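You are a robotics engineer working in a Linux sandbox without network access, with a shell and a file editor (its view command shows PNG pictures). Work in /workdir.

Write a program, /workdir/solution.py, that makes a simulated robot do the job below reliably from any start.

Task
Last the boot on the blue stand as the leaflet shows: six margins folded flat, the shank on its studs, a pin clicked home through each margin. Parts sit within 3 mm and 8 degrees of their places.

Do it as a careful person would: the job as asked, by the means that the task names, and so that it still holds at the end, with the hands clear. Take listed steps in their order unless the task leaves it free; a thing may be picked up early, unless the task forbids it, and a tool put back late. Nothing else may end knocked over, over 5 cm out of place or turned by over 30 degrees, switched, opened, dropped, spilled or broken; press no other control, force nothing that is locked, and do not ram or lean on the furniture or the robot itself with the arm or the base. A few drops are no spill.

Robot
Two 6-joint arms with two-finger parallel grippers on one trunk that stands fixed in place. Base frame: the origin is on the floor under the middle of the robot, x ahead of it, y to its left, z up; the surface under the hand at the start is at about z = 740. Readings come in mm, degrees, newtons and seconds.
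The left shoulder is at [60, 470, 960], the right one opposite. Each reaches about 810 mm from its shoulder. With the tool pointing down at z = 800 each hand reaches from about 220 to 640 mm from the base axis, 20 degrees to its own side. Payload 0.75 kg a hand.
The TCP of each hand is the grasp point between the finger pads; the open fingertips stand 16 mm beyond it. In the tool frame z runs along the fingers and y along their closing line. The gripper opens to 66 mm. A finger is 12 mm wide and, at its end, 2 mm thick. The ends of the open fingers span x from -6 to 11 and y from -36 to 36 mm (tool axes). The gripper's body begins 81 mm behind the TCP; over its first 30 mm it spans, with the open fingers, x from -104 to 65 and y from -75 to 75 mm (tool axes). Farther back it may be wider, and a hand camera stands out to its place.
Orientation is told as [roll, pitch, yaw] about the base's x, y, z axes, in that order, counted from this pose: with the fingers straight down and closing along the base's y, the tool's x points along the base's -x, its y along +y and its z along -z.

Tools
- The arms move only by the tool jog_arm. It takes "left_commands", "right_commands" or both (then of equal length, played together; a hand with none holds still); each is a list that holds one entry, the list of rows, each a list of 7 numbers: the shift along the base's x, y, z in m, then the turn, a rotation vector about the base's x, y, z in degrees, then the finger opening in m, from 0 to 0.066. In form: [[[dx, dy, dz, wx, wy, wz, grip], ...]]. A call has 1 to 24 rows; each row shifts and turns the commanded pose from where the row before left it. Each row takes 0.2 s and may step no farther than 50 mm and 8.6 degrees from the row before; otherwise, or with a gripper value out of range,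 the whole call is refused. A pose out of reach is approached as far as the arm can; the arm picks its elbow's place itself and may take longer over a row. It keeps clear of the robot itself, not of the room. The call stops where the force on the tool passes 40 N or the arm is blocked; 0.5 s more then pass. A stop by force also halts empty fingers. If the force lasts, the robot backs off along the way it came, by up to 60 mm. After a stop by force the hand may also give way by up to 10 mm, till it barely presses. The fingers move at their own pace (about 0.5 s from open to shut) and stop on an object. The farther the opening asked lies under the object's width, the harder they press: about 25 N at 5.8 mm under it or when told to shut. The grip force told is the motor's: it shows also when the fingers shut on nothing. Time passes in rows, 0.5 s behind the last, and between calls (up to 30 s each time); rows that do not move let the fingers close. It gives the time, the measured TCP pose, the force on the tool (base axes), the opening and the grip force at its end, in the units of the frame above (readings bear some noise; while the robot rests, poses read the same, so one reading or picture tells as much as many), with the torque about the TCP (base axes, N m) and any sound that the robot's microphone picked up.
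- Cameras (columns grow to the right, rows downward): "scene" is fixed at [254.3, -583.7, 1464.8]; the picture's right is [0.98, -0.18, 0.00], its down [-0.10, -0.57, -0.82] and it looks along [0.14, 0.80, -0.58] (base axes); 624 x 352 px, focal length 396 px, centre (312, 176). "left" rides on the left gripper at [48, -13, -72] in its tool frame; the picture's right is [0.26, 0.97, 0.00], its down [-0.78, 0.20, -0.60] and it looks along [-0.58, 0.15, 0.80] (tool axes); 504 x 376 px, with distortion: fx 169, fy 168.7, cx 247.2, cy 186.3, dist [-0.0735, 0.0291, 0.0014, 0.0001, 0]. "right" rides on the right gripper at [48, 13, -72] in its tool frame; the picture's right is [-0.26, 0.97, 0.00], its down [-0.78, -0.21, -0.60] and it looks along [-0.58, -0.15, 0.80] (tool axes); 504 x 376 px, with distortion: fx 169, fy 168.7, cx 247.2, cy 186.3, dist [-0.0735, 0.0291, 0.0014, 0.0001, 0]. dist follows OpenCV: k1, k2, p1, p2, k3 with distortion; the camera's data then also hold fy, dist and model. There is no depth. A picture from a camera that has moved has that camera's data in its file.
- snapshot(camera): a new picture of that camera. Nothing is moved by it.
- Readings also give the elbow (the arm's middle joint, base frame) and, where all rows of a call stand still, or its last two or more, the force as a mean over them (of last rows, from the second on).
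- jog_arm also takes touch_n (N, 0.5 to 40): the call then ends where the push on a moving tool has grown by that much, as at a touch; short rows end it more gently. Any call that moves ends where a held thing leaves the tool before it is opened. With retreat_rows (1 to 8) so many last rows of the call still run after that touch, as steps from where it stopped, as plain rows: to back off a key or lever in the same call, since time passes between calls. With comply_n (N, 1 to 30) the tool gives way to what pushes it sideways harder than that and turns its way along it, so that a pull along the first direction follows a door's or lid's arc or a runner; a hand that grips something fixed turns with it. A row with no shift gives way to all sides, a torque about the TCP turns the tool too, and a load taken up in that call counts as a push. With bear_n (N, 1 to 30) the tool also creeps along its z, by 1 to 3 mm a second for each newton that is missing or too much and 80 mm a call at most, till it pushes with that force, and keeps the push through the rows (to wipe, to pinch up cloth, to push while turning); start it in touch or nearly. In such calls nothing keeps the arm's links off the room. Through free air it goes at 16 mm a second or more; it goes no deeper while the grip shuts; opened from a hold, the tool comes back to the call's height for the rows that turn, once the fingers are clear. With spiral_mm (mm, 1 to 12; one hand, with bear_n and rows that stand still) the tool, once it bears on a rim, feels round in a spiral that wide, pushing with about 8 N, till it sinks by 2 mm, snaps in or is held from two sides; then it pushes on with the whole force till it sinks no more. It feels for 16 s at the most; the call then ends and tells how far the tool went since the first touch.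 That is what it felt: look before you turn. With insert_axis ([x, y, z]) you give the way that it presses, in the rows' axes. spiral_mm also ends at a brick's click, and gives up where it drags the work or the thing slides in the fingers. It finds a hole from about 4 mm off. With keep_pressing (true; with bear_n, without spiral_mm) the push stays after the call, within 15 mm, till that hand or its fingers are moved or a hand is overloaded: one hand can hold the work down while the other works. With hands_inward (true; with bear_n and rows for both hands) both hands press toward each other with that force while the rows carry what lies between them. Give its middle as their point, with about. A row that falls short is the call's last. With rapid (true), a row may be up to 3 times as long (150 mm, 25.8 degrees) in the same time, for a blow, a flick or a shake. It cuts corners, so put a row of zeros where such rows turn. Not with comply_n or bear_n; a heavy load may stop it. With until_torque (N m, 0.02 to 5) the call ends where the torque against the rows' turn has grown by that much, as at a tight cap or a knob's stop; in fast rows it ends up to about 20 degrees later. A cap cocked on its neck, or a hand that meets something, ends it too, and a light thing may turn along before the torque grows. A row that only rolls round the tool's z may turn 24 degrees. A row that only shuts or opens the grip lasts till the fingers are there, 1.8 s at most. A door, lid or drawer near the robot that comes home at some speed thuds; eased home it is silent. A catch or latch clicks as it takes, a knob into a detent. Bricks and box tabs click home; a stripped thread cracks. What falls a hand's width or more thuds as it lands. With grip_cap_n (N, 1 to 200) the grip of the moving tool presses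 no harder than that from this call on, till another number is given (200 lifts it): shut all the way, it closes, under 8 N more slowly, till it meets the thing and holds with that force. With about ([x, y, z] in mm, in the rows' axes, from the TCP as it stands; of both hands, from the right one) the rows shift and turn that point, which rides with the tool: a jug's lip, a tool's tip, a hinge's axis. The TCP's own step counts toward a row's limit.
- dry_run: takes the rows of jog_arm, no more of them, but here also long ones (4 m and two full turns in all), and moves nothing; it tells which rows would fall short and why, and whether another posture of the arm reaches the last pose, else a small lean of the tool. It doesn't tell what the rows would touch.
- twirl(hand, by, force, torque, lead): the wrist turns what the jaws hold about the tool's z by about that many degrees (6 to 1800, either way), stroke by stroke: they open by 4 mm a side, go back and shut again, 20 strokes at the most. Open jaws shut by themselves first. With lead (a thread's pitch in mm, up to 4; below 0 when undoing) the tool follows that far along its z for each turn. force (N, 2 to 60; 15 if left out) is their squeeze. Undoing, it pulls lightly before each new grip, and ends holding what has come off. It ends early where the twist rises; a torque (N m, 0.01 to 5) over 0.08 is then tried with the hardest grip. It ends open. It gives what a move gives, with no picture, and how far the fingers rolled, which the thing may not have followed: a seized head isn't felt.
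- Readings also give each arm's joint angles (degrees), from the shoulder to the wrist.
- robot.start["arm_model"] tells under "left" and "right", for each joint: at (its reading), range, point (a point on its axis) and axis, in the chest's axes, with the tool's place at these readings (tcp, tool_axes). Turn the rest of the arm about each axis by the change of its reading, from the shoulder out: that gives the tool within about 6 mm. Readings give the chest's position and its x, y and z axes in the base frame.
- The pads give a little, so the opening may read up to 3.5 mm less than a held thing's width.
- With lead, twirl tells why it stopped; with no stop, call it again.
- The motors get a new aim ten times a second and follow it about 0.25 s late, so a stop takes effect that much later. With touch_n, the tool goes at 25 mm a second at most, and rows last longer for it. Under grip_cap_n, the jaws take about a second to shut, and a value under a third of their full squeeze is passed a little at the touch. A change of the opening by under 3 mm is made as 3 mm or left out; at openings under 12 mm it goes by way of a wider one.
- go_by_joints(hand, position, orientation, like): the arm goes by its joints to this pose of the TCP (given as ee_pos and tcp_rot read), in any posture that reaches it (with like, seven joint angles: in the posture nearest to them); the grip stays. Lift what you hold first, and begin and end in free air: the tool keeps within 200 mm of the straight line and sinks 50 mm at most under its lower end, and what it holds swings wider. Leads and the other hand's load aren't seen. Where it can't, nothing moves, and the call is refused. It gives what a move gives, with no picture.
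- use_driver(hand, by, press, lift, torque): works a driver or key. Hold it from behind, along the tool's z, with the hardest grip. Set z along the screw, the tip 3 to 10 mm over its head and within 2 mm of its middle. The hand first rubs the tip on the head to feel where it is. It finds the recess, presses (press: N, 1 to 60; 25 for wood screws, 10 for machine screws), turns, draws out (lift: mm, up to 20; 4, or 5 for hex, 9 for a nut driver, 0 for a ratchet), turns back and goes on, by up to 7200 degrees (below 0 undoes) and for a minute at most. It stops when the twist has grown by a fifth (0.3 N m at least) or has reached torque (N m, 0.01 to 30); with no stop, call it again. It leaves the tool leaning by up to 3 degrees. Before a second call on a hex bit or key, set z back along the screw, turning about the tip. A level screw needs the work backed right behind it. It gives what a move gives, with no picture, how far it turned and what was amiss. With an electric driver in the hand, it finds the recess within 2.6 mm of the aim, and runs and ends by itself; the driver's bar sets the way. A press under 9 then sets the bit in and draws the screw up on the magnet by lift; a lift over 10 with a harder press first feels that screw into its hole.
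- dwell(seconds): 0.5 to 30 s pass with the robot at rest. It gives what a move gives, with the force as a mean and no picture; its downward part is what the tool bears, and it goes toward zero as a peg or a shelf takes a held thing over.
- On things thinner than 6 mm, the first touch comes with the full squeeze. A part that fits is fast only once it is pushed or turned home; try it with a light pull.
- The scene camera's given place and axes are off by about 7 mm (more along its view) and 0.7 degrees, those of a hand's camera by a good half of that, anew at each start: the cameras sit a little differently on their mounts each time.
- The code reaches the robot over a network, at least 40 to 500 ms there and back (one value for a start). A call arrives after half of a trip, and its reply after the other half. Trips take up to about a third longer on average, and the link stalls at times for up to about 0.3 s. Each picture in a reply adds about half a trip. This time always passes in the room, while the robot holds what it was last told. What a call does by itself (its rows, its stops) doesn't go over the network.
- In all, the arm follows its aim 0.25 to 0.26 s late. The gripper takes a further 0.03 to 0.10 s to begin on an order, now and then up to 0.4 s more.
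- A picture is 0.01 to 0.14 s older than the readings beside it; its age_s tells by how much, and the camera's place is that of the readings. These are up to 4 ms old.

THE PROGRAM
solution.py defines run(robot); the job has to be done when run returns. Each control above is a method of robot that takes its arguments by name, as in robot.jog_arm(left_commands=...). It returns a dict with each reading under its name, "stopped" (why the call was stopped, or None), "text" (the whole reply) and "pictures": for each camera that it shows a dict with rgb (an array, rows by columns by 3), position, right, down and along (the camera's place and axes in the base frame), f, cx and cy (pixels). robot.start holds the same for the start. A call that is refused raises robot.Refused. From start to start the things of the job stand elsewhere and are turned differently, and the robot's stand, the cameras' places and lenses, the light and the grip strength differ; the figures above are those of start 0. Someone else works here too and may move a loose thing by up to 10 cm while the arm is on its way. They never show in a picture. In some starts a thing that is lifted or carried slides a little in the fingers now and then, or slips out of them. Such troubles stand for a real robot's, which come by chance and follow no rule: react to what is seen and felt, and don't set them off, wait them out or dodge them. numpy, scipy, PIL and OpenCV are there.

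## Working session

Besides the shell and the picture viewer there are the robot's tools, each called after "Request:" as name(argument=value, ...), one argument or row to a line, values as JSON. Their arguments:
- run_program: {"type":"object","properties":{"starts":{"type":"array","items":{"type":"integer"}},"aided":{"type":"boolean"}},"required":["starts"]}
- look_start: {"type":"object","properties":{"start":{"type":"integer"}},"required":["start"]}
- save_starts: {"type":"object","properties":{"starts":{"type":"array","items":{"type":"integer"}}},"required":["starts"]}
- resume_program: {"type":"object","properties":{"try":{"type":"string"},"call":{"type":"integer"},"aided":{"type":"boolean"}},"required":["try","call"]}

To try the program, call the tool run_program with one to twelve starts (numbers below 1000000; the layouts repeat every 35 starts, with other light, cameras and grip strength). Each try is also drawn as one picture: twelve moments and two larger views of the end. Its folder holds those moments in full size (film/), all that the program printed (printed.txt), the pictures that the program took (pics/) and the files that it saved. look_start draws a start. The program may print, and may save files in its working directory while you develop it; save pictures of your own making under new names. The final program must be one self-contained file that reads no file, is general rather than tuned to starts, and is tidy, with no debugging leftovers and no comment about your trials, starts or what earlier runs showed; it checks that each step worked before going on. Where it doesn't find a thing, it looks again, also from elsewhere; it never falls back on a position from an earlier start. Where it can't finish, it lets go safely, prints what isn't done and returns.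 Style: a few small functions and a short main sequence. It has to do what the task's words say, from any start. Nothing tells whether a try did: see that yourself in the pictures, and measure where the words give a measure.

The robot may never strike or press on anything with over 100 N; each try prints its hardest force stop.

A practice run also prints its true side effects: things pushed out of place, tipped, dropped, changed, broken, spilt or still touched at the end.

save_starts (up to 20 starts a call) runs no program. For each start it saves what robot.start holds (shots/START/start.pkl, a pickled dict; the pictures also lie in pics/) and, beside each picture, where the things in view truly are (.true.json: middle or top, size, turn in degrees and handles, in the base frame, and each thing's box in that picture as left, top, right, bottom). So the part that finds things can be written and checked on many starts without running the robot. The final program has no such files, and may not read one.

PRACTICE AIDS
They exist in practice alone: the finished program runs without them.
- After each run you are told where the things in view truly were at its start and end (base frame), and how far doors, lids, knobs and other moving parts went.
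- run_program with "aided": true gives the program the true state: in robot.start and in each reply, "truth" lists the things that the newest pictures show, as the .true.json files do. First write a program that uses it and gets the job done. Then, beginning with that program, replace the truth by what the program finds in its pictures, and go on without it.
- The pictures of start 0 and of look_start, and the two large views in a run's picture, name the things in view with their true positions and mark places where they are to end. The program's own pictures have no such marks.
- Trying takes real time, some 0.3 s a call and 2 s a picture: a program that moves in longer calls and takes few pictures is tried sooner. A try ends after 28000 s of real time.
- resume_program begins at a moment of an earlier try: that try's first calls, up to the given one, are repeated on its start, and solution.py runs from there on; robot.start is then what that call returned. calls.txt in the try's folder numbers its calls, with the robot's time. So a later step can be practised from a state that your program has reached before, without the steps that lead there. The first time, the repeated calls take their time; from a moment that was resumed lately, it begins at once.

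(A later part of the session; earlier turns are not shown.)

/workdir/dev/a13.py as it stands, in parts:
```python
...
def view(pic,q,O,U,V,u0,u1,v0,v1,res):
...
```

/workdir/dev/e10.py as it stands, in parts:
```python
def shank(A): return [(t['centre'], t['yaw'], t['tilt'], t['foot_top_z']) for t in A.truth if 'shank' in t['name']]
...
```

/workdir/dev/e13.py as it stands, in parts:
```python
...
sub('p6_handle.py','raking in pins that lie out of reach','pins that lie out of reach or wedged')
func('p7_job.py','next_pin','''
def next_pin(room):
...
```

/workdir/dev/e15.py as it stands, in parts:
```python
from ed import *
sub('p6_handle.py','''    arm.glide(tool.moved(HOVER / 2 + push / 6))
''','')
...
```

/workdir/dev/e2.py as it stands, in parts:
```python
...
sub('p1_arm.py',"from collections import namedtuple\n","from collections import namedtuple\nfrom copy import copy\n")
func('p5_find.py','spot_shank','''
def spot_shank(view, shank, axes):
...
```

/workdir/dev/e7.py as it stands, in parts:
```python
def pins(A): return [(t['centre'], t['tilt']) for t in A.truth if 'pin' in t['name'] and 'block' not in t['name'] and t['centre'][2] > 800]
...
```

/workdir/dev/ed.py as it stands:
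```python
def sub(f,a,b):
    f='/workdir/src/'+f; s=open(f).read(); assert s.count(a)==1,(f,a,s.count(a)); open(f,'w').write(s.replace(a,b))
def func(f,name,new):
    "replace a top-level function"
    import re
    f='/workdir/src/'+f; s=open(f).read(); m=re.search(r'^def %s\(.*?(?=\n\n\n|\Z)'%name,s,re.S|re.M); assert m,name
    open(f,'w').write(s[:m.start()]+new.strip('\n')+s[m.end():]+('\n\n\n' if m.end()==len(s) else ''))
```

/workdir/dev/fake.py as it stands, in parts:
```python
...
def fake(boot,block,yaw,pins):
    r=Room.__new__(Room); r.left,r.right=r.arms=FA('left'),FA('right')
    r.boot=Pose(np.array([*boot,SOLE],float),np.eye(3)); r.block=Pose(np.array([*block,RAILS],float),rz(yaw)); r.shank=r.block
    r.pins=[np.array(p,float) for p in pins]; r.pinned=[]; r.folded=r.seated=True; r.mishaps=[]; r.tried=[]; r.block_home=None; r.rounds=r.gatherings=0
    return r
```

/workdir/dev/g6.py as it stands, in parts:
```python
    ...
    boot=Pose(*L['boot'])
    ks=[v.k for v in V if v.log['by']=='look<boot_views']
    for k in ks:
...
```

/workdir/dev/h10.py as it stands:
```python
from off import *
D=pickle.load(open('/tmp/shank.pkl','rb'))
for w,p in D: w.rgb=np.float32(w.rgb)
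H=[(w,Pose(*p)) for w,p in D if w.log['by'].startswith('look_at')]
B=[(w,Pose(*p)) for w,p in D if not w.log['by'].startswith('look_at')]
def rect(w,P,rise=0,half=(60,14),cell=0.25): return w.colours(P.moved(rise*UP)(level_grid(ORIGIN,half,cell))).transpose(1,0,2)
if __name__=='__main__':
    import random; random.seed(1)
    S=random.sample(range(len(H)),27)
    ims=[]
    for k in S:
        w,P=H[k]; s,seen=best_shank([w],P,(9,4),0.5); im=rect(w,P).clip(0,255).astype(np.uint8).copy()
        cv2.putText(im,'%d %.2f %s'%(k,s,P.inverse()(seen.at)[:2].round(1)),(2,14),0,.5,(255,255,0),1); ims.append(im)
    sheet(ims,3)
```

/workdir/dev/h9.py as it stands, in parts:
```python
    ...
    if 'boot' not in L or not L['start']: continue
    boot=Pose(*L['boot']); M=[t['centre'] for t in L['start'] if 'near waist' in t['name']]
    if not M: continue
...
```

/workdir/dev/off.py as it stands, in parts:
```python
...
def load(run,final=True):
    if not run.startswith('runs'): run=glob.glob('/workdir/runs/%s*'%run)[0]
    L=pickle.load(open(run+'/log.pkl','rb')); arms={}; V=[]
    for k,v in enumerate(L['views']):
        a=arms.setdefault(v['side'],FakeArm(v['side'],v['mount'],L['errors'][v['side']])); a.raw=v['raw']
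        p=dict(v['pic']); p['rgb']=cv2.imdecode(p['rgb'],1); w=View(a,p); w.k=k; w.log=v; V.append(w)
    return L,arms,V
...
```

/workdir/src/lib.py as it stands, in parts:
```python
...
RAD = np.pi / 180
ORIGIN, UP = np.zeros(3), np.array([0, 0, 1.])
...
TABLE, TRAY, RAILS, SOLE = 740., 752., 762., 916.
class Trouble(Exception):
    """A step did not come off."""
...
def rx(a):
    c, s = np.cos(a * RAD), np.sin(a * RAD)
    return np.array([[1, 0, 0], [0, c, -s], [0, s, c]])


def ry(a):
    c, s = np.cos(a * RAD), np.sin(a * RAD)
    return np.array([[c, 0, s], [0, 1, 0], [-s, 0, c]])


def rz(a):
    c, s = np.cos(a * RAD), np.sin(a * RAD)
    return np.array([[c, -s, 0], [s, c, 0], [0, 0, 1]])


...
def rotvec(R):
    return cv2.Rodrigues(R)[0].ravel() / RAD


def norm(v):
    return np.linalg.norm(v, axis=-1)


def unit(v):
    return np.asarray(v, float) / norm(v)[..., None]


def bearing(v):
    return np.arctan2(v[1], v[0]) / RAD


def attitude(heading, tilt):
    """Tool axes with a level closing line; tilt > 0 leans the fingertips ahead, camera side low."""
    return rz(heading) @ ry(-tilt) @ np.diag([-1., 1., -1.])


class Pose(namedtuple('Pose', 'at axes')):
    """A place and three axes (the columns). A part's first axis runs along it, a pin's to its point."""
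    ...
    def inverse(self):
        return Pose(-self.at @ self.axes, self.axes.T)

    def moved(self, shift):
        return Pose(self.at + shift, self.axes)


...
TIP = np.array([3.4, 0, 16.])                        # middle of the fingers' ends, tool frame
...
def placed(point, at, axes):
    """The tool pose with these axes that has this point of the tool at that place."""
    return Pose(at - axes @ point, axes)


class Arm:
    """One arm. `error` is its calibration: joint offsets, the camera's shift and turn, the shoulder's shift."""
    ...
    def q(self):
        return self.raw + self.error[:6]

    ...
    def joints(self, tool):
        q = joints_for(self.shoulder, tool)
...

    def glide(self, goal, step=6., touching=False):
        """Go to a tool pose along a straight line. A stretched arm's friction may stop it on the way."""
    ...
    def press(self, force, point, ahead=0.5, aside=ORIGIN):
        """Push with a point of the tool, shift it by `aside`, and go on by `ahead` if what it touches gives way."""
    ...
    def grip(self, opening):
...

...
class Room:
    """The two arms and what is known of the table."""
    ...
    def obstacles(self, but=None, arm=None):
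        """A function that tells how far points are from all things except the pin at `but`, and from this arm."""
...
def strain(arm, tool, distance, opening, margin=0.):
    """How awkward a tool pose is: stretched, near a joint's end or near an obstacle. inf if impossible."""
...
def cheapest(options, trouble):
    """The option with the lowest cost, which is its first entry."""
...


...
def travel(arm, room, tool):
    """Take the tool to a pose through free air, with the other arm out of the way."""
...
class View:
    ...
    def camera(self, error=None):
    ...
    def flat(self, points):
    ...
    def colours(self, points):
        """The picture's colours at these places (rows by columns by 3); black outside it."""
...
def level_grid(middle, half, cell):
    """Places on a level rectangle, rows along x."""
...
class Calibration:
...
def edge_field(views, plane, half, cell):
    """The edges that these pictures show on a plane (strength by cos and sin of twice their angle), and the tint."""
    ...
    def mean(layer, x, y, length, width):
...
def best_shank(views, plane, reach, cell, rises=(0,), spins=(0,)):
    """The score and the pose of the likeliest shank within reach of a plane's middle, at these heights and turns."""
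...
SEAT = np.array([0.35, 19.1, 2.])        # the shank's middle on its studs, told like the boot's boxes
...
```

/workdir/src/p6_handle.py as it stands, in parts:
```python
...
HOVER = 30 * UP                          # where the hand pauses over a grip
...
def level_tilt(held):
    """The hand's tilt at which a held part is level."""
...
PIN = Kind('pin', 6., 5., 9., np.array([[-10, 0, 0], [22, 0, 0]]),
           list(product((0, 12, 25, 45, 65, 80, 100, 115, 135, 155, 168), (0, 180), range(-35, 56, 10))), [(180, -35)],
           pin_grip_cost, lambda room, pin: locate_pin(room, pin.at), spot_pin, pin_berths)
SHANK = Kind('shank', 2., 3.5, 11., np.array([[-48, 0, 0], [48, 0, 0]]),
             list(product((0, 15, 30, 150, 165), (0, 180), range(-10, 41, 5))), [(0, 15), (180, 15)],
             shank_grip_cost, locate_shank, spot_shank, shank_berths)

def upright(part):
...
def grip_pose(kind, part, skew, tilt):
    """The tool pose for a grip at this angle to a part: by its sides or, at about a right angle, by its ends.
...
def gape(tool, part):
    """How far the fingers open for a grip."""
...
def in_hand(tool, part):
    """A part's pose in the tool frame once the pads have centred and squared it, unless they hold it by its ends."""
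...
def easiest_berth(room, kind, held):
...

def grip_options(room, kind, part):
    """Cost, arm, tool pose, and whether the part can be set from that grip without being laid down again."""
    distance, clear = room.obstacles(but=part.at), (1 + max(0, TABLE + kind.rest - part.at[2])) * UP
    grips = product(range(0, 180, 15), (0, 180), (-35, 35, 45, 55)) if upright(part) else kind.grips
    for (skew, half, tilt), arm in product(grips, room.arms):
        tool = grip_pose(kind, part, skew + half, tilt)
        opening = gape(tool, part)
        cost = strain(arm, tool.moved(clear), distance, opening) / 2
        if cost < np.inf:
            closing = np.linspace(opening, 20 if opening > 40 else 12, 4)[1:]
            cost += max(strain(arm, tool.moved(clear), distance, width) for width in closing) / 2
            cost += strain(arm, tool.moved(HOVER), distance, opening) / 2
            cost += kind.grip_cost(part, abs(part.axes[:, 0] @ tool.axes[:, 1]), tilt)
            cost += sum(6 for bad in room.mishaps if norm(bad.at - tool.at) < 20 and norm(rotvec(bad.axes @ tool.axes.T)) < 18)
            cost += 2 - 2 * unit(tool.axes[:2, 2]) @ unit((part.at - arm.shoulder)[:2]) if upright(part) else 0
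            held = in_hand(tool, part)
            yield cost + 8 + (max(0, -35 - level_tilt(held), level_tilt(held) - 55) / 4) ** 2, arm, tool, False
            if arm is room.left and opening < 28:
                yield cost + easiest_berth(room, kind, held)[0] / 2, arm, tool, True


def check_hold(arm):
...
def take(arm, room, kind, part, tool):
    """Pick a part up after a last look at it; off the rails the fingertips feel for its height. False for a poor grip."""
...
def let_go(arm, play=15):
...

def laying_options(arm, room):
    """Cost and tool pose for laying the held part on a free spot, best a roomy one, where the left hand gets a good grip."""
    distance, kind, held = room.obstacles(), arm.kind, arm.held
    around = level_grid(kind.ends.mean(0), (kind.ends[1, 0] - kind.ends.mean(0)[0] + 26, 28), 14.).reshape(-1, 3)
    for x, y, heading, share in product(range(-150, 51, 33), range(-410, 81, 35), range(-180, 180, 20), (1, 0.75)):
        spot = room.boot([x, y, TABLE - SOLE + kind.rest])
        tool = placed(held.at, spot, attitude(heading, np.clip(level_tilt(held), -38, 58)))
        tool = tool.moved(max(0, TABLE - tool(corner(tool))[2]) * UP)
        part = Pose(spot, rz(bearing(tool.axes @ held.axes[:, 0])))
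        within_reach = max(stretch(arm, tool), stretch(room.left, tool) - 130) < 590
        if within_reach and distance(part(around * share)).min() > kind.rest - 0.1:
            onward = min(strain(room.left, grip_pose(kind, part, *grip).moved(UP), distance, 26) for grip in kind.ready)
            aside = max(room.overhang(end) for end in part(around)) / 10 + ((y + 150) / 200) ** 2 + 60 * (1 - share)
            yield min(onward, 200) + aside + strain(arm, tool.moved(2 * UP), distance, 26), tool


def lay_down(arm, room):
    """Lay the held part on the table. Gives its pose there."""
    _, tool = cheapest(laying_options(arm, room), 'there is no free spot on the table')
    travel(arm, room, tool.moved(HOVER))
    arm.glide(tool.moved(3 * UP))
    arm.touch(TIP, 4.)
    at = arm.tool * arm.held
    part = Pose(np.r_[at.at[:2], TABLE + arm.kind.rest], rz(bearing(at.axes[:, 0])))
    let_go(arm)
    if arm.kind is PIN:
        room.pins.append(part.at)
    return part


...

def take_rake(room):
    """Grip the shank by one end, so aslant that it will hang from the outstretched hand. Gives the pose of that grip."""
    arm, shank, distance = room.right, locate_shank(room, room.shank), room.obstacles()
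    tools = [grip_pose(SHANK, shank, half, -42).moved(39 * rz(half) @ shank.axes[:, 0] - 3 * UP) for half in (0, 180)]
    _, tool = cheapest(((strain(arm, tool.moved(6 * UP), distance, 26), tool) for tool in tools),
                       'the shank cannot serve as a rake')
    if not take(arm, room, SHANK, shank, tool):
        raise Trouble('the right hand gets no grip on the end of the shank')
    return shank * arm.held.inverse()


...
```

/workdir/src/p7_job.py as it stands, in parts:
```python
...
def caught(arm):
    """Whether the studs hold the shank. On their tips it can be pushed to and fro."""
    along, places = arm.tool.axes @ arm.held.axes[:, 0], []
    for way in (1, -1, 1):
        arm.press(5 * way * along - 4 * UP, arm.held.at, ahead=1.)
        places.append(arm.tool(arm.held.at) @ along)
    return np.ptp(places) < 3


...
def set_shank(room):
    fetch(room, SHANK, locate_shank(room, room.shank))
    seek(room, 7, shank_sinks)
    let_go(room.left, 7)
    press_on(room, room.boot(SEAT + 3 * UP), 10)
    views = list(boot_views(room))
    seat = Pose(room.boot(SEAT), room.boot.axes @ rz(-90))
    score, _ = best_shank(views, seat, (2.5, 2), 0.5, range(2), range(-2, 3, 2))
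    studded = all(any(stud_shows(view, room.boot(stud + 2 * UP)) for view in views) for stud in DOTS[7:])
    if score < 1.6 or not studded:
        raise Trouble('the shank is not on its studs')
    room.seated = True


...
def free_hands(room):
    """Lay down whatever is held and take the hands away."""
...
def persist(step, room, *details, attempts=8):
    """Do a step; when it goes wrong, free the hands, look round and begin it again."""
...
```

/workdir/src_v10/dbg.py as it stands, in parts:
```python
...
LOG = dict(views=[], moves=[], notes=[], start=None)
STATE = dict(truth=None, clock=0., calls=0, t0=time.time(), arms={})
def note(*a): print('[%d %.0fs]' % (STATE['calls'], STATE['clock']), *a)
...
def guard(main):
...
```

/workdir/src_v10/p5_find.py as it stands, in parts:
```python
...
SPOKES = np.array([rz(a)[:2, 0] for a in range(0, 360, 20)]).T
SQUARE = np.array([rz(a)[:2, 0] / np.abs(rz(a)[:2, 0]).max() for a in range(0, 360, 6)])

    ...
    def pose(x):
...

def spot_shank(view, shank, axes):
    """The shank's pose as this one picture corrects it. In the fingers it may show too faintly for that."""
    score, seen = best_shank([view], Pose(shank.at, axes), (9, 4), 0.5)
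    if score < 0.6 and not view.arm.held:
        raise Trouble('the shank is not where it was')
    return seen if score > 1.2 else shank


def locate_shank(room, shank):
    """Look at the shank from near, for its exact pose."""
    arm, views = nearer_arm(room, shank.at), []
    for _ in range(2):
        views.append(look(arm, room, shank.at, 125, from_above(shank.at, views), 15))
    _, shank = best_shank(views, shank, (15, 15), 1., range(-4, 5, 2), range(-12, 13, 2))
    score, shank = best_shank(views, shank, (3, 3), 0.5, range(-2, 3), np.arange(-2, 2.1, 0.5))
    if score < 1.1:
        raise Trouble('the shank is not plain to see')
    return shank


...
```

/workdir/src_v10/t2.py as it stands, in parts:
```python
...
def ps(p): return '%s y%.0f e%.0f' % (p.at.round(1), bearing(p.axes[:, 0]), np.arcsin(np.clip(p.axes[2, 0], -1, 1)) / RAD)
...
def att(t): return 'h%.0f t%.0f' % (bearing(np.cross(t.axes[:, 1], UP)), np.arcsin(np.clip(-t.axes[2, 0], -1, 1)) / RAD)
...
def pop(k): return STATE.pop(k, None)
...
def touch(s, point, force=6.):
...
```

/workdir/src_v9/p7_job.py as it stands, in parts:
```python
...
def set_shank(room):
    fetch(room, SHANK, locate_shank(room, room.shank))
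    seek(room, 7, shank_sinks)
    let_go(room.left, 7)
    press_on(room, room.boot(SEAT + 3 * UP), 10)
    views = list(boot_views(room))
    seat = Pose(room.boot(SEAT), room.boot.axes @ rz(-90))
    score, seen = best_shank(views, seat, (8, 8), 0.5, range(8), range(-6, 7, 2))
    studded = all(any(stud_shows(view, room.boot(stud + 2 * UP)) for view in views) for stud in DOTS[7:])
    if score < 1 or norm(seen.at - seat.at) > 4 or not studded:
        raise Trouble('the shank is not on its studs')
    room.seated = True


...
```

View /workdir/v/a.png

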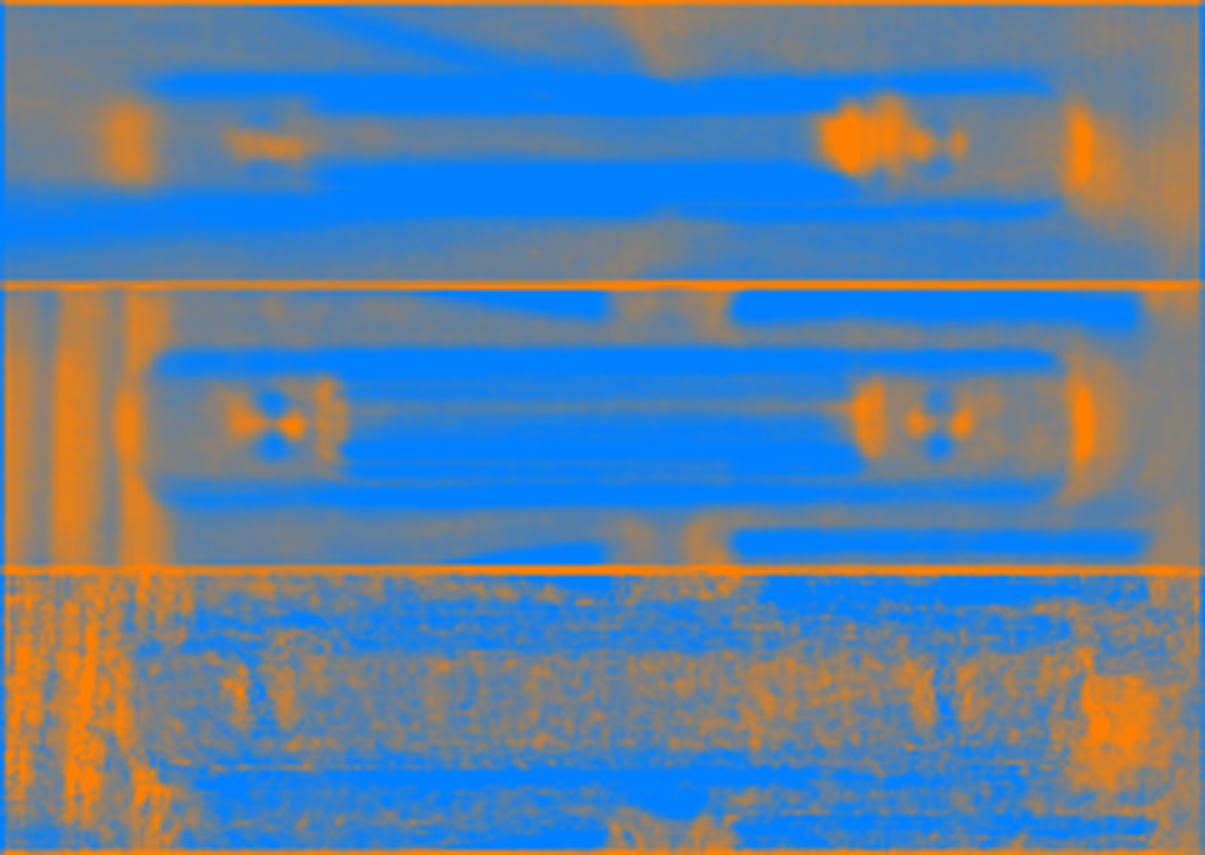

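```bash
cd /workdir/dev && cat > h12.py <<'EOF'
from h10 import *
def near(w,P): return P*Pose(ORIGIN,rz(180)) if P.inverse()(w.camera().at)[0]<0 else P
xs=np.arange(-66,66.1,.5)
F=[edge_field([w],near(w,P),(66,4),0.5) for w,P in H]
old=np.array([(lambda r:(r[0],near(w,P).inverse()(r[1].at)[0]))(best_shank([w],P,(9,4),0.5)) for w,P in H])
pickle.dump((F,old),open('/tmp/prof.pkl','wb'))
EOF
python3 h12.py; cat > h13.py <<'EOF'
import pickle,numpy as np
np.set_printoptions(precision=2,suppress=True,linewidth=200)
F,old=pickle.load(open('/tmp/prof.pkl','rb')); xs=np.arange(-66,66.1,.5)
def rep(name,R):
    R=np.array(R); e=R[:,1]-np.median(R[:,1]); bad=np.flatnonzero(abs(e)>2)
    print(name,'median %.2f mad %.2f bad %d'%(np.median(R[:,1]),np.mean(abs(e[abs(e)<=2])),len(bad)),'score pct',np.percentile(R[:,0],[0,2,10,50])); print('   ',[(int(k),round(float(R[k,0]),2),float(R[k,1])) for k in bad])
rep('old',old)
def run(pts,half=2.5):
    R=[]
    for f in F:
        prof=f[:,int(8-2*half):int(9+2*half),0].mean(1); sh=np.arange(-12,12.1,.5)
        s=[prof@np.interp(xs-d,*np.array(pts).T,left=0,right=0) for d in sh]; n=np.abs(np.interp(xs,*np.array(pts).T,left=0,right=0)).sum()/2
        R.append((max(s)/n,sh[int(np.argmax(s))]))
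    return R
rep('A',run([(15,-.5),(21,-.5),(24.3,1),(30,0),(36,0),(38,-.4),(45,-.4),(48,1),(50,0)]))
rep('B',run([(17,-1),(21,-1),(24.3,1),(28,.5),(33,0),(38,-.4),(45,-.4),(48,1.5),(50,0)]))
rep('C',run([(18,0),(20,-1),(24,1),(32,0),(44,-.6),(48,1.5),(50,0)]))
rep('C2',run([(18,0),(20,-1),(24,1),(32,0),(44,-.6),(48,1.5),(50,0)],2))
rep('D',run([(20,-1),(24,1),(44,-.6),(48,1),(50,0)]))
EOF
python3 h13.py
```

```text
old median 0.00 mad 0.56 bad 26 score pct [0.45 0.72 1.3  1.99]
    [(20, 2.12, -2.0), (38, 0.82, -5.0), (48, 1.31, 8.5), (55, 1.67, 4.0), (56, 1.79, 2.5), (70, 1.07, -2.5), (76, 1.76, 3.0), (95, 1.62, -2.0), (106, 1.53, -3.0), (109, 1.62, 5.500000000000057), (138, 2.04, 2.5), (141, 1.67, -2.0000000000000284), (156, 0.56, 3.0), (165, 2.07, -3.5), (172, 2.19, -4.000000000000028), (175, 1.67, 5.0), (180, 2.07, -1.9999999999999716), (183, 2.29, -2.0), (184, 2.3, -1.9999999999999716), (188, 1.34, -4.0), (189, 1.87, -2.0), (192, 1.87, -3.0), (205, 2.34, -7.0), (217, 1.85, 2.5000000000000284), (235, 1.67, 5.0), (243, 1.7, -5.499999999999972)]
A median 0.00 mad 0.56 bad 7 score pct [0.47 0.56 0.63 0.76]
    [(161, 0.79, -3.0), (179, 0.83, -2.5), (180, 0.83, -2.5), (183, 0.78, -2.5), (184, 0.74, -3.0), (185, 0.8, -2.5), (235, 0.69, -2.5)]
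B median -0.50 mad 0.61 bad 8 score pct [0.42 0.51 0.6  0.74]
    [(56, 0.79, 2.0), (118, 0.51, -3.0), (161, 0.69, -3.5), (172, 0.6, -3.5), (184, 0.62, -3.0), (222, 0.74, 2.0), (229, 0.49, -3.5), (235, 0.62, -3.0)]
C median 0.00 mad 0.60 bad 4 score pct [0.45 0.52 0.62 0.76]
    [(56, 0.77, 2.5), (161, 0.75, -3.0), (184, 0.77, -3.0), (235, 0.67, -2.5)]
C2 median 0.00 mad 0.59 bad 4 score pct [0.44 0.55 0.65 0.79]
    [(56, 0.76, 2.5), (161, 0.79, -2.5), (184, 0.78, -3.0), (235, 0.7, -2.5)]
D median 0.00 mad 0.62 bad 13 score pct [0.51 0.57 0.63 0.75]
    [(118, 0.58, -2.5), (153, 0.92, -2.5), (156, 0.75, -2.5), (161, 0.76, -3.0), (172, 0.58, -3.5), (175, 0.69, -2.5), (176, 0.66, -3.5), (179, 0.83, -2.5), (180, 0.87, -2.5), (183, 0.79, -2.5), (184, 0.83, -3.5), (185, 0.79, -2.5), (235, 0.67, -2.5)]
```

```bash
cd /workdir/dev && cat > h14.py <<'EOF'
# rib measure on close looks at the shank (pairs from locate_shank; triples from set_shank)
from off import *
import os
out=[]
for run in sorted(glob.glob('/workdir/runs/0[3-5]*')):
    if not os.path.exists(run+'/log.pkl'): continue
    try: L,arms,V=load(run.split('/')[-1])
    except Exception: continue
    if 'boot' not in L or not L['start']: continue
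    boot=Pose(*L['boot']); M=[t['centre'] for t in L['start'] if 'near waist' in t['name']]
    if not M: continue
    seat=np.array([M[0][0]+33.7,M[0][1]+19.7,0]); k=0
    while k<len(V):
        by=V[k].log['by']; n=2 if by=='look<locate_shank' else 3 if by=='look<boot_views' else 0
        vs=V[k:k+n]; k+=max(n,1)
        if not n or any(v.log['by']!=by for v in vs): continue
        T=[t for v in vs for t in v.log['truth'] or [] if 'shank' in t['name']]
        if not T: continue
        c=np.array(T[0]['centre'],float)
        if n==3 and c[2]<915: continue
        p=boot(np.r_[(c-seat)[:2]+SEAT[:2],c[2]-SOLE-1]); P=Pose(p,boot.axes@rz(90+(T[0]['yaw']%180-90)))
        _,S=best_shank(vs,P,(10,10),1.,range(-2,5,2),range(-4,5,2)); s,S=best_shank(vs,S,(3,3),.5,range(-1,2),(-1,0,1))
        out.append(dict(run=run[-14:],n=n,z=c[2],tilt=T[0]['tilt'],score=s,field=edge_field(vs,S,(50,10),.5),im=[np.uint8(v.colours(S(level_grid(ORIGIN,(55,12),.5))).clip(0,255)) for v in vs]))
print(len(out)); pickle.dump(out,open('/tmp/ribs.pkl','wb'))
EOF
timeout 570 python3 h14.py
```

```text
610
```

```bash
cd /workdir/dev && cat > h15.py <<'EOF'
from off import *
D=pickle.load(open('/tmp/ribs.pkl','rb'))
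def measures(f):
    c=f[...,0]; return np.array([-c[60:141,11:30].mean(), -c[60:141,12:29].mean(), max(c[44:53,15:26].mean(1))+max(c[148:157,15:26].mean(1))])
for name,sel in (('rails',lambda d:d['n']==2 and 755<d['z']<770),('table',lambda d:d['n']==2 and d['z']<755),('sole2',lambda d:d['n']==2 and d['z']>900),('sole3',lambda d:d['n']==3)):
    U=[d for d in D if sel(d) and d['tilt']<25]
    if U:
        M=np.array([measures(d['field']) for d in U]); print(name,len(U)); print(np.percentile(M,[0,1,5,50],axis=0))
        print([(U[k]['run'],round(U[k]['score'],2),M[k].round(2)) for k in np.argsort(M[:,0])[:4]])
for d in D:
    if d['tilt']>=25: print(d['run'],d['n'],d['z'],d['tilt'],round(d['score'],2),measures(d['field']))
EOF
python3 h15.py
```

```text
rails 145
[[0.42 0.38 1.02]
 [0.42 0.39 1.21]
 [0.44 0.41 1.25]
 [0.51 0.49 1.46]]
[('/047_start1031', np.float32(2.78), array([0.42, 0.39, 1.42], dtype=float32)), ('s/038_start509', np.float32(2.64), array([0.42, 0.38, 1.67], dtype=float32)), ('s/038_start509', np.float32(2.7), array([0.42, 0.39, 1.62], dtype=float32)), ('s/038_start648', np.float32(2.77), array([0.42, 0.39, 1.49], dtype=float32))]
table 75
[[0.17 0.16 0.77]
 [0.33 0.31 0.94]
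 [0.44 0.4  1.2 ]
 [0.54 0.52 1.51]]
[('s/038_start682', np.float32(0.91), array([0.17, 0.16, 0.77], dtype=float32)), ('ns/030_start93', np.float32(2.11), array([0.39, 0.36, 1.63], dtype=float32)), ('s/038_start653', np.float32(2.15), array([0.43, 0.39, 1.7 ], dtype=float32)), ('s/033_start128', np.float32(2.52), array([0.44, 0.39, 1.66], dtype=float32))]
sole2 12
[[0.48 0.44 1.15]
 [0.48 0.45 1.15]
 [0.49 0.46 1.16]
 [0.59 0.57 1.3 ]]
[('s/034_start114', np.float32(2.03), array([0.48, 0.44, 1.48], dtype=float32)), ('s/048_start639', np.float32(1.87), array([0.5 , 0.48, 1.57], dtype=float32)), ('s/037_start193', np.float32(1.53), array([0.57, 0.56, 1.32], dtype=float32)), ('s/037_start193', np.float32(1.26), array([0.58, 0.56, 1.22], dtype=float32))]
sole3 347
[[0.41 0.41 0.51]
 [0.43 0.42 0.57]
 [0.45 0.44 0.67]
 [0.51 0.51 1.05]]
[('/055_start1070', np.float32(2.24), array([0.41, 0.41, 0.97], dtype=float32)), ('/055_start1070', np.float32(2.13), array([0.41, 0.41, 0.86], dtype=float32)), ('/055_start1070', np.float32(2.33), array([0.42, 0.42, 1.14], dtype=float32)), ('s/037_start404', np.float32(2.3), array([0.43, 0.44, 0.93], dtype=float32))]
s/038_start648 2 744.0 165 0.19 [-0.12 -0.12 -0.06]
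s/038_start648 2 744.0 165 0.2 [-0.12 -0.11  0.12]
s/038_start648 2 744.0 165 0.25 [0.01 0.01 0.  ]
s/038_start648 2 744.0 165 0.26 [-0.04 -0.04 -0.03]
s/038_start648 2 744.0 165 2.15 [0.14 0.12 0.1 ]
s/038_start648 2 744.0 165 1.43 [ 0.1   0.09 -0.03]
s/038_start648 2 744.0 165 0.28 [-0.   -0.01 -0.14]
s/038_start648 2 744.0 165 1.71 [0.12 0.1  0.08]
s/038_start648 2 744.0 165 0.27 [-0.05 -0.05  0.06]
s/038_start648 2 744.0 165 1.95 [0.11 0.11 0.19]
s/038_start648 2 744.0 165 0.45 [-0.07 -0.08 -0.13]
s/038_start648 2 744.0 165 0.13 [-0.07 -0.07  0.09]
s/038_start648 2 744.0 165 0.35 [ 0.01  0.   -0.15]
s/038_start648 2 744.0 165 0.47 [ 0.17  0.17 -0.26]
s/038_start648 2 744.0 165 0.25 [-0.1 -0.1 -0. ]
s/038_start648 2 744.0 165 0.73 [0.04 0.03 0.27]
s/038_start648 2 744.0 165 0.33 [-0.09 -0.1   0.05]
/046_start1040 3 922.0 28 1.48 [0.65 0.66 0.11]
/046_start1040 3 922.0 28 1.48 [0.64 0.64 0.29]
/046_start1040 2 922.0 28 1.97 [0.54 0.53 0.42]
/055_start1066 2 742.0 180 2.99 [ 0.11  0.11 -0.16]
/055_start1066 3 919.0 180 2.44 [0.05 0.06 0.03]
/055_start1066 3 921.0 166 1.79 [-0.02 -0.02  0.16]
```

```bash
cd /workdir && cp -r src src_v11 && cd dev && cat ed.py && cat > e1.py <<'EOF'
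from ed import *
P5,P6,P7='p5_find.py','p6_handle.py','p7_job.py'
sub(P5,'''SQUARE = np.array(''','''# Places along a shank, and how much an edge across it counts there: at the end of its rib and at its own end.
END_EDGES = np.array([[18, 20, 24, 32, 44, 48, 50], [0, -1, 1, 0, -0.6, 1.5, 0]])
SQUARE = np.array(''')
func(P5,'spot_shank','''def spot_shank(view, shank, axes):
    """The shank's pose as this one picture corrects it. In the fingers, only its end near the camera is sharp."""
    if view.arm.held:
        near = shank * Pose(ORIGIN, rz(180 * (shank.inverse()(view.camera().at)[0] < 0)))
        edges = edge_field([view], near, (66, 3), 0.5)[:, 2:-2, 0].mean(1)
        fits = np.correlate(edges, np.interp(np.arange(-54, 54.1, 0.5), *END_EDGES))
        return near.moved((fits.argmax() / 2 - 12) * near.axes[:, 0])
    score, seen = best_shank([view], Pose(shank.at, axes), (9, 4), 0.5)
    if score < 0.6:
        raise Trouble('the shank is not where it was')
    return seen if score > 1.2 else shank


def rib_shows(views, shank):
    """Whether edges run along the shank's middle. Its underside is smooth."""
    return edge_field(views, shank, (20, 5), 0.5)[:, 1:-1, 0].mean() < -0.27
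''')
sub(P5,'''    """Look at the shank from near, for its exact pose."""''','''    """Look at the shank from near, for its exact pose; its rib is on the side of the third axis."""''')
sub(P5,'''        raise Trouble('the shank is not plain to see')
    return shank
''','''        raise Trouble('the shank is not plain to see')
    return shank if rib_shows(views, shank) else shank * Pose(ORIGIN, rx(180))
''')
sub(P7,'''    for way in (1, -1, 1):
        arm.press(5''','''    for way in (1, -1, 1):
        check_hold(arm)
        arm.press(5''')
sub(P7,'''    score, _ = best_shank(views, seat''','''    score, seen = best_shank(views, seat''')
sub(P7,'''    if score < 1.6 or not studded:
        raise Trouble('the shank is not on its studs')''','''    if score < 1.6 or not studded or not rib_shows(views, seen):
        raise Trouble('the shank does not lie on its studs, rib up')''')
EOF
python3 e1.py; grep -n "room.shank\|locate_shank" ../src/p[0-9]*.py
```

```text
def sub(f,a,b):
    f='/workdir/src/'+f; s=open(f).read(); assert s.count(a)==1,(f,a,s.count(a)); open(f,'w').write(s.replace(a,b))
def func(f,name,new):
    "replace a top-level function"
    import re
    f='/workdir/src/'+f; s=open(f).read(); m=re.search(r'^def %s\(.*?(?=\n\n\n|\Z)'%name,s,re.S|re.M); assert m,name
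    open(f,'w').write(s[:m.start()]+new.strip('\n')+s[m.end():]+('\n\n\n' if m.end()==len(s) else ''))
../src/p5_find.py:205:def locate_shank(room, shank):
../src/p5_find.py:229:        score, room.shank = max(found, key=lambda option: option[0] - 0.15 * (option[1].at[2] > SOLE))
../src/p5_find.py:230:        if score > 0.65 and abs(room.shank.at[2] - RAILS) < 1:
../src/p5_find.py:231:            spot_block(room, views, room.shank)
../src/p6_handle.py:56:             shank_grip_cost, locate_shank, spot_shank, shank_berths)
../src/p6_handle.py:281:    arm, shank, distance = room.right, locate_shank(room, room.shank), room.obstacles()
../src/p7_job.py:175:    fetch(room, SHANK, locate_shank(room, room.shank))
../src/p7_job.py:274:                if room.shank:
```

```bash
cd /workdir/dev && cat > e2.py <<'EOF'
from ed import *
P5,P6,P7='p5_find.py','p6_handle.py','p7_job.py'
sub(P5,'''    _, shank = best_shank(views, shank, (15, 15), 1., range(-4, 5, 2), range(-12, 13, 2))''',
'''    level = Pose(shank.at, rz(bearing(shank.axes[:, 0])))
    _, shank = best_shank(views, level, (15, 15), 1., range(-4, 5, 2), range(-12, 13, 2))''')
func(P6,'grip_options','''def end_grips(room, shank, arms):
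    """Cost, arm and tool pose for a grip on one end of the shank, so aslant that it will hang from a level hand."""
    distance = room.obstacles()
    for arm, half in product(arms, (0, 180)):
        tool = grip_pose(SHANK, shank, half, -42).moved(39 * rz(half) @ shank.axes[:, 0] - 3 * UP)
        yield strain(arm, tool.moved(6 * UP), distance, 26), arm, tool


def grip_options(room, kind, part):
    """Cost, arm, tool pose, and what has to follow the grip; None if the part can be set from it."""
    distance, clear = room.obstacles(but=part.at), (1 + max(0, TABLE + kind.rest - part.at[2])) * UP
    grips = product(range(0, 180, 15), (0, 180), (-35, 35, 45, 55)) if upright(part) else kind.grips
    face_down = kind is SHANK and part.axes[2, 2] < 0
    if face_down:
        yield from ((cost - 20, arm, tool, turn_over) for cost, arm, tool in end_grips(room, part, room.arms))
    for (skew, half, tilt), arm in product(grips, room.arms):
        tool = grip_pose(kind, part, skew + half, tilt)
        opening = gape(tool, part)
        cost = strain(arm, tool.moved(clear), distance, opening) / 2
        if cost < np.inf:
            closing = np.linspace(opening, 20 if opening > 40 else 12, 4)[1:]
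            cost += max(strain(arm, tool.moved(clear), distance, width) for width in closing) / 2
            cost += strain(arm, tool.moved(HOVER), distance, opening) / 2
            cost += kind.grip_cost(part, abs(part.axes[:, 0] @ tool.axes[:, 1]), tilt)
            cost += sum(6 for bad in room.mishaps if norm(bad.at - tool.at) < 20 and norm(rotvec(bad.axes @ tool.axes.T)) < 18)
            cost += 2 - 2 * unit(tool.axes[:2, 2]) @ unit((part.at - arm.shoulder)[:2]) if upright(part) else 0
            held = in_hand(tool, part)
            yield cost + 8 + (max(0, -35 - level_tilt(held), level_tilt(held) - 55) / 4) ** 2, arm, tool, lay_down
            if arm is room.left and opening < 28 and not face_down:
                yield cost + easiest_berth(room, kind, held)[0] / 2, arm, tool, None
''')
sub(P6,'''def laying_options(arm, room):
    """Cost and tool pose for laying the held part on a free spot, best a roomy one, where the left hand gets a good grip."""
    distance, kind, held = room.obstacles(), arm.kind, arm.held
''','''def laying_options(arm, room, held):
    """Cost and tool pose for laying a part on a free spot, best a roomy one, where the left hand gets a good grip."""
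    distance, kind = room.obstacles(), arm.kind
''')
sub(P6,'''cheapest(laying_options(arm, room), ''','''cheapest(laying_options(arm, room, arm.held), ''')
func(P6,'fetch','''def tipping(flat, pivot):
    """The tool poses that let the shank down from standing on its free end, as it turns in the fingers about a pivot."""
    heading = bearing(flat.axes[:, 2])
    foot = flat(pivot) + 87 * rz(heading)[:, 0]
    return [placed(pivot, foot + rz(heading) @ ry(slope) @ [-87, 0, 0], attitude(heading, min(70, 30 + 0.8 * slope)))
            for slope in range(68, -1, -4)]


def turn_over(arm, room):
    """Swing the shank that is held by one end past upright, and lay it on its other face. Gives its pose there."""
    pivot, distance = min(arm.held(SHANK.ends * 39 / 48), key=norm), room.obstacles()
    turned = Pose(pivot + 39 * ry(-150)[:, 0], ry(-150))
    arcs = ((cost, tipping(tool, pivot)) for cost, tool in laying_options(arm, room, turned) if cost < np.inf)
    _, arc = cheapest(((cost + max(strain(arm, tool, distance, 12) for tool in arc[:-1:4]), arc) for cost, arc in arcs),
                      'there is no room to turn the shank over')
    travel(arm, room, arc[0].moved(HOVER))
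    arm.glide(arc[0].moved(3 * UP))
    check_hold(arm)
    arm.follow([arm.joints(tool) for tool in arc], touching=True)
    arm.held = turned
    return release(arm, room)


def fetch(room, kind, part):
    """Get a part into the left hand so that it can be set, by way of the table if need be."""
    for _ in range(5):
        _, arm, tool, then = cheapest(grip_options(room, kind, part), 'no hand gets a grip on the %s' % kind.name)
        if take(arm, room, kind, part, tool):
            if not then and arm.width < 15 and easiest_berth(room, kind, arm.held)[0] < np.inf:
                return
            part = (then or lay_down)(arm, room)
        part = kind.locate(room, part)
    raise Trouble('the left hand gets no good grip on the %s' % kind.name)
''')
func(P6,'lay_down','''def release(arm, room):
    """Lower the held part the last bit and leave it on the table. Gives its pose there."""
    arm.touch(TIP, 4.)
    at = arm.tool * arm.held
    part = Pose(np.r_[at.at[:2], TABLE + arm.kind.rest], rz(bearing(at.axes[:, 0])))
    let_go(arm)
    if arm.kind is PIN:
        room.pins.append(part.at)
    return part


def lay_down(arm, room):
    _, tool = cheapest(laying_options(arm, room, arm.held), 'there is no free spot on the table')
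    travel(arm, room, tool.moved(HOVER))
    arm.glide(tool.moved(3 * UP))
    return release(arm, room)
''')
func(P6,'take_rake','''def take_rake(room):
    """Take the shank by one end. Gives the pose of that grip."""
    shank = locate_shank(room, room.shank)
    _, arm, tool = cheapest(end_grips(room, shank, [room.right]), 'the shank cannot serve as a rake')
    if not take(arm, room, SHANK, shank, tool):
        raise Trouble('the right hand gets no grip on the end of the shank')
    return placed(arm.held.at, shank.at, tool.axes)
''')
EOF
python3 e2.py; cd ..; cat > src/t11.py <<'EOF'


# harness: lay the shank face down first, then let the job's own steps put it right
_to = turn_over
def turn_over(arm, room):
    pop('pr'); r = _to(arm, room); note('turn_over', arm.side, att(arm.tool), ps(r)); return r
_follow = Arm.follow
def follow(s, path, hold=0, touching=False):
    import sys
    if sys._getframe(1).f_code.co_name == 'turn_over':
        note('arc from', att(s.tool), s.tool.at.round(), 'w%.1f' % s.width, s.q.round())
        _follow(s, path, hold, touching); note('arc to', att(s.tool), s.tool.at.round(), 'w%.1f' % s.width, s.stopped, STATE['force'])
    else: _follow(s, path, hold, touching)
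Arm.follow = follow
def main(robot):
    room = Room(robot)
    try:
        persist(prepare, room, attempts=3)
        persist(fold_side, room, [0, 1, 2]); persist(fold_side, room, [3, 4, 5]); room.folded = True
        persist(gather, room, attempts=13)
        def flip(room):
            shank = locate_shank(room, room.shank)
            _, arm, tool = cheapest(end_grips(room, shank, room.arms), 'no end grip')
            if not take(arm, room, SHANK, shank, tool): raise Trouble('not held')
            room.shank = turn_over(arm, room); note('FLIPPED')
        persist(flip, room, attempts=2)
        persist(set_shank, room)
    except Trouble as e: note('STOPPED', e)
    free_hands(room); LOG['boot'] = tuple(room.boot); note('SEATED' if room.seated else 'NOT DONE')
run = guard(main)
EOF
./mk.sh src/t2.py src/t11.py; cat dev/fake.py | head -50; cat dev/sum.sh
```

```text
from off import *
class FA(Arm):
    def __init__(s,side):
        s.side=side; s.error=np.zeros(15); s.width=s.opening=66.; s.held=s.kind=None
        s.raw=joints_for(SHOULDER[side],Pose(SHOULDER[side]+[230,0,90],attitude(0,0))); s.mount=Pose(np.array([48.4,-12.6 if side=='left' else 12.6,-72.4]),np.eye(3))
def fake(boot,block,yaw,pins):
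    r=Room.__new__(Room); r.left,r.right=r.arms=FA('left'),FA('right')
    r.boot=Pose(np.array([*boot,SOLE],float),np.eye(3)); r.block=Pose(np.array([*block,RAILS],float),rz(yaw)); r.shank=r.block
    r.pins=[np.array(p,float) for p in pins]; r.pinned=[]; r.folded=r.seated=True; r.mishaps=[]; r.tried=[]; r.block_home=None; r.rounds=r.gatherings=0
    return r
#!/bin/sh
# compact digest of tries
for r in /workdir/runs/$1*; do echo "== $r"; grep '^\[' $r/printed.txt | grep 'TROUBLE\|TEXT\|cost\|_sinks False\|shank_sinks\|DONE\|END\|NOT\|press_on\|miss' | grep -v 'heard: snap' | sed 's/ (the readings are.*//; s/, approached as far as the arm can//' | cut -c1-150; done
```

```bash
cd /workdir/dev && cat > e3.py <<'EOF'
from ed import *
P6='p6_handle.py'
func(P6,'tipping','''def tipping(flat, pivot):
    """The tool poses that let the shank down from standing on its free end, as it turns in the fingers about a pivot."""
    heading = bearing(flat.axes[:, 2])
    foot = np.r_[flat(pivot)[:2], TABLE] + 87 * rz(heading)[:, 0]
    return [placed(pivot, foot + rz(heading) @ ry(slope) @ [-87, 0, 0], attitude(heading, min(70, 26 + 0.8 * slope)))
            for slope in range(68, 7, -4)]
''')
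sub(P6,'for tool in arc[:-1:4])','for tool in arc[::3])')
EOF
python3 e3.py; cd ..; ./mk.sh src/t2.py src/t11.py; cd dev; cat > h16.py <<'EOF'
from fake import *
import time
def att(t): return 'h%.0f t%.0f' % (bearing(np.cross(t.axes[:, 1], UP)), np.arcsin(np.clip(-t.axes[2, 0], -1, 1)) / RAD)
for boot,block,yaw,pins in (((421,222),(486,4),-92,[[340,-142,746],[430,-137,746],[298,-35,746],[307,-1,746],[403,-91,747],[263,180,748]]),((470,190),(430,-60),-70,[[330,60,746],[350,200,746]])):
    r=fake(boot,block,yaw,pins)
    for name,S in (('rails',r.block),('table',Pose(np.array([301,95,745.]),rz(-99))),('sole',Pose(r.boot(SEAT+UP),rz(-90)))):
        O=sorted(end_grips(r,S,r.arms),key=lambda o:o[0]); print(name,[(round(c,1),a.side,att(t)) for c,a,t in O])
    for arm in r.arms:
        tool=O[0][2]; arm.kind=SHANK; arm.held=in_hand(tool,S); t0=time.time()
        pivot, distance = min(arm.held(SHANK.ends * 39 / 48), key=norm), r.obstacles()
        turned = Pose(pivot + 39 * ry(-150)[:, 0], ry(-150))
        arcs = ((cost, tipping(tool, pivot)) for cost, tool in laying_options(arm, r, turned) if cost < np.inf)
        O2=sorted(((cost + max(strain(arm, tool, distance, 12) for tool in arc[::3]), arc) for cost, arc in arcs),key=lambda o:o[0])
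        print(arm.side,pivot,time.time()-t0,sum(o[0]<50 for o in O2))
        for c,arc in O2[:3]: print('  %.1f'%c,att(arc[0]),arc[0].at.round(),arc[-1].at.round(),arm.joints(arc[0]).round(),arm.joints(arc[-1]).round())
EOF
python3 h16.py
```

```text
rails [(np.float64(0.0), 'right', 'h-92 t-42'), (inf, 'left', 'h-92 t-42'), (inf, 'left', 'h88 t-42'), (inf, 'right', 'h88 t-42')]
table [(np.float64(5.1), 'right', 'h-99 t-42'), (np.float64(5.4), 'left', 'h81 t-42'), (inf, 'left', 'h-99 t-42'), (inf, 'right', 'h81 t-42')]
sole [(np.float64(0.0), 'left', 'h90 t-42'), (np.float64(2.9), 'left', 'h-90 t-42'), (inf, 'right', 'h-90 t-42'), (inf, 'right', 'h90 t-42')]
left [ 5.41  0.   13.47] 0.6991479396820068 39
  4.4 h80 t70 [305. 202. 830.] [297. 157. 766.] [ -65.   52.   79.   35.  111. -152.] [ -62.   43.   89.   20.   75. -152.]
  4.9 h80 t70 [305. 272. 830.] [297. 227. 766.] [ -61.   44.   98.   37.  101. -157.] [ -58.   36.  106.   23.   66. -153.]
  5.3 h80 t70 [305. 307. 830.] [297. 262. 766.] [ -59.   41.  106.   39.   96. -158.] [ -55.   32.  113.   25.   62. -153.]
right [ 5.41  0.   13.47] 0.4429657459259033 28
  3.9 h100 t70 [303.  97. 830.] [311.  52. 766.] [  54.   48.   88.  109.   46. -136.] [ 57.  47.  81.  41.  34. -74.]
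  5.3 h120 t70 [302.  96. 830.] [324.  57. 766.] [  50.   56.   70.   85.   62. -121.] [ 54.  54.  66.  38.  52. -88.]
  6.8 h100 t70 [270.  97. 830.] [278.  52. 766.] [  58.   46.   94.  116.   45. -141.] [ 60.  44.  87.  43.  30. -74.]
rails [(np.float64(0.0), 'right', 'h-70 t-42'), (inf, 'left', 'h-70 t-42'), (inf, 'left', 'h110 t-42'), (inf, 'right', 'h110 t-42')]
table [(np.float64(0.0), 'left', 'h81 t-42'), (np.float64(5.1), 'right', 'h-99 t-42'), (inf, 'left', 'h-99 t-42'), (inf, 'right', 'h81 t-42')]
sole [(np.float64(0.0), 'left', 'h90 t-42'), (inf, 'left', 'h-90 t-42'), (inf, 'right', 'h-90 t-42'), (inf, 'right', 'h90 t-42')]
left [ 5.41  0.   13.47] 0.4818611145019531 35
  5.6 h80 t70 [321. 275. 830.] [313. 230. 766.] [ -59.   45.   96.   39.  101. -155.] [ -56.   36.  104.   24.   66. -151.]
  7.4 h60 t70 [322. 239. 830.] [300. 200. 766.] [ -67.   43.  100.   49.   94. -151.] [ -63.   35.  106.   31.   61. -144.]
  7.4 h-100 t70 [319. 265. 830.] [327. 310. 766.] [ -4.  31. 132. -78.  73. 163.] [-11.  23. 134. -59.  39. 142.]
right [ 5.41  0.   13.47] 0.3623943328857422 13
  20.9 h100 t70 [319. 135. 830.] [327.  90. 766.] [  55.   54.   75.  103.   43. -126.] [ 58.  54.  66.  34.  40. -65.]
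  23.6 h20 t70 [357.  27. 830.] [315.  11. 766.] [  74.   45.   95. -105.   52.  138.] [ 71.  43.  89. -46.  35.  87.]
  23.8 h0 t70 [358.  25. 830.] [312.  25. 766.] [ 77.  53.  76. -82.  68. 126.] [ 74.  50.  74. -40.  53.  98.]
```

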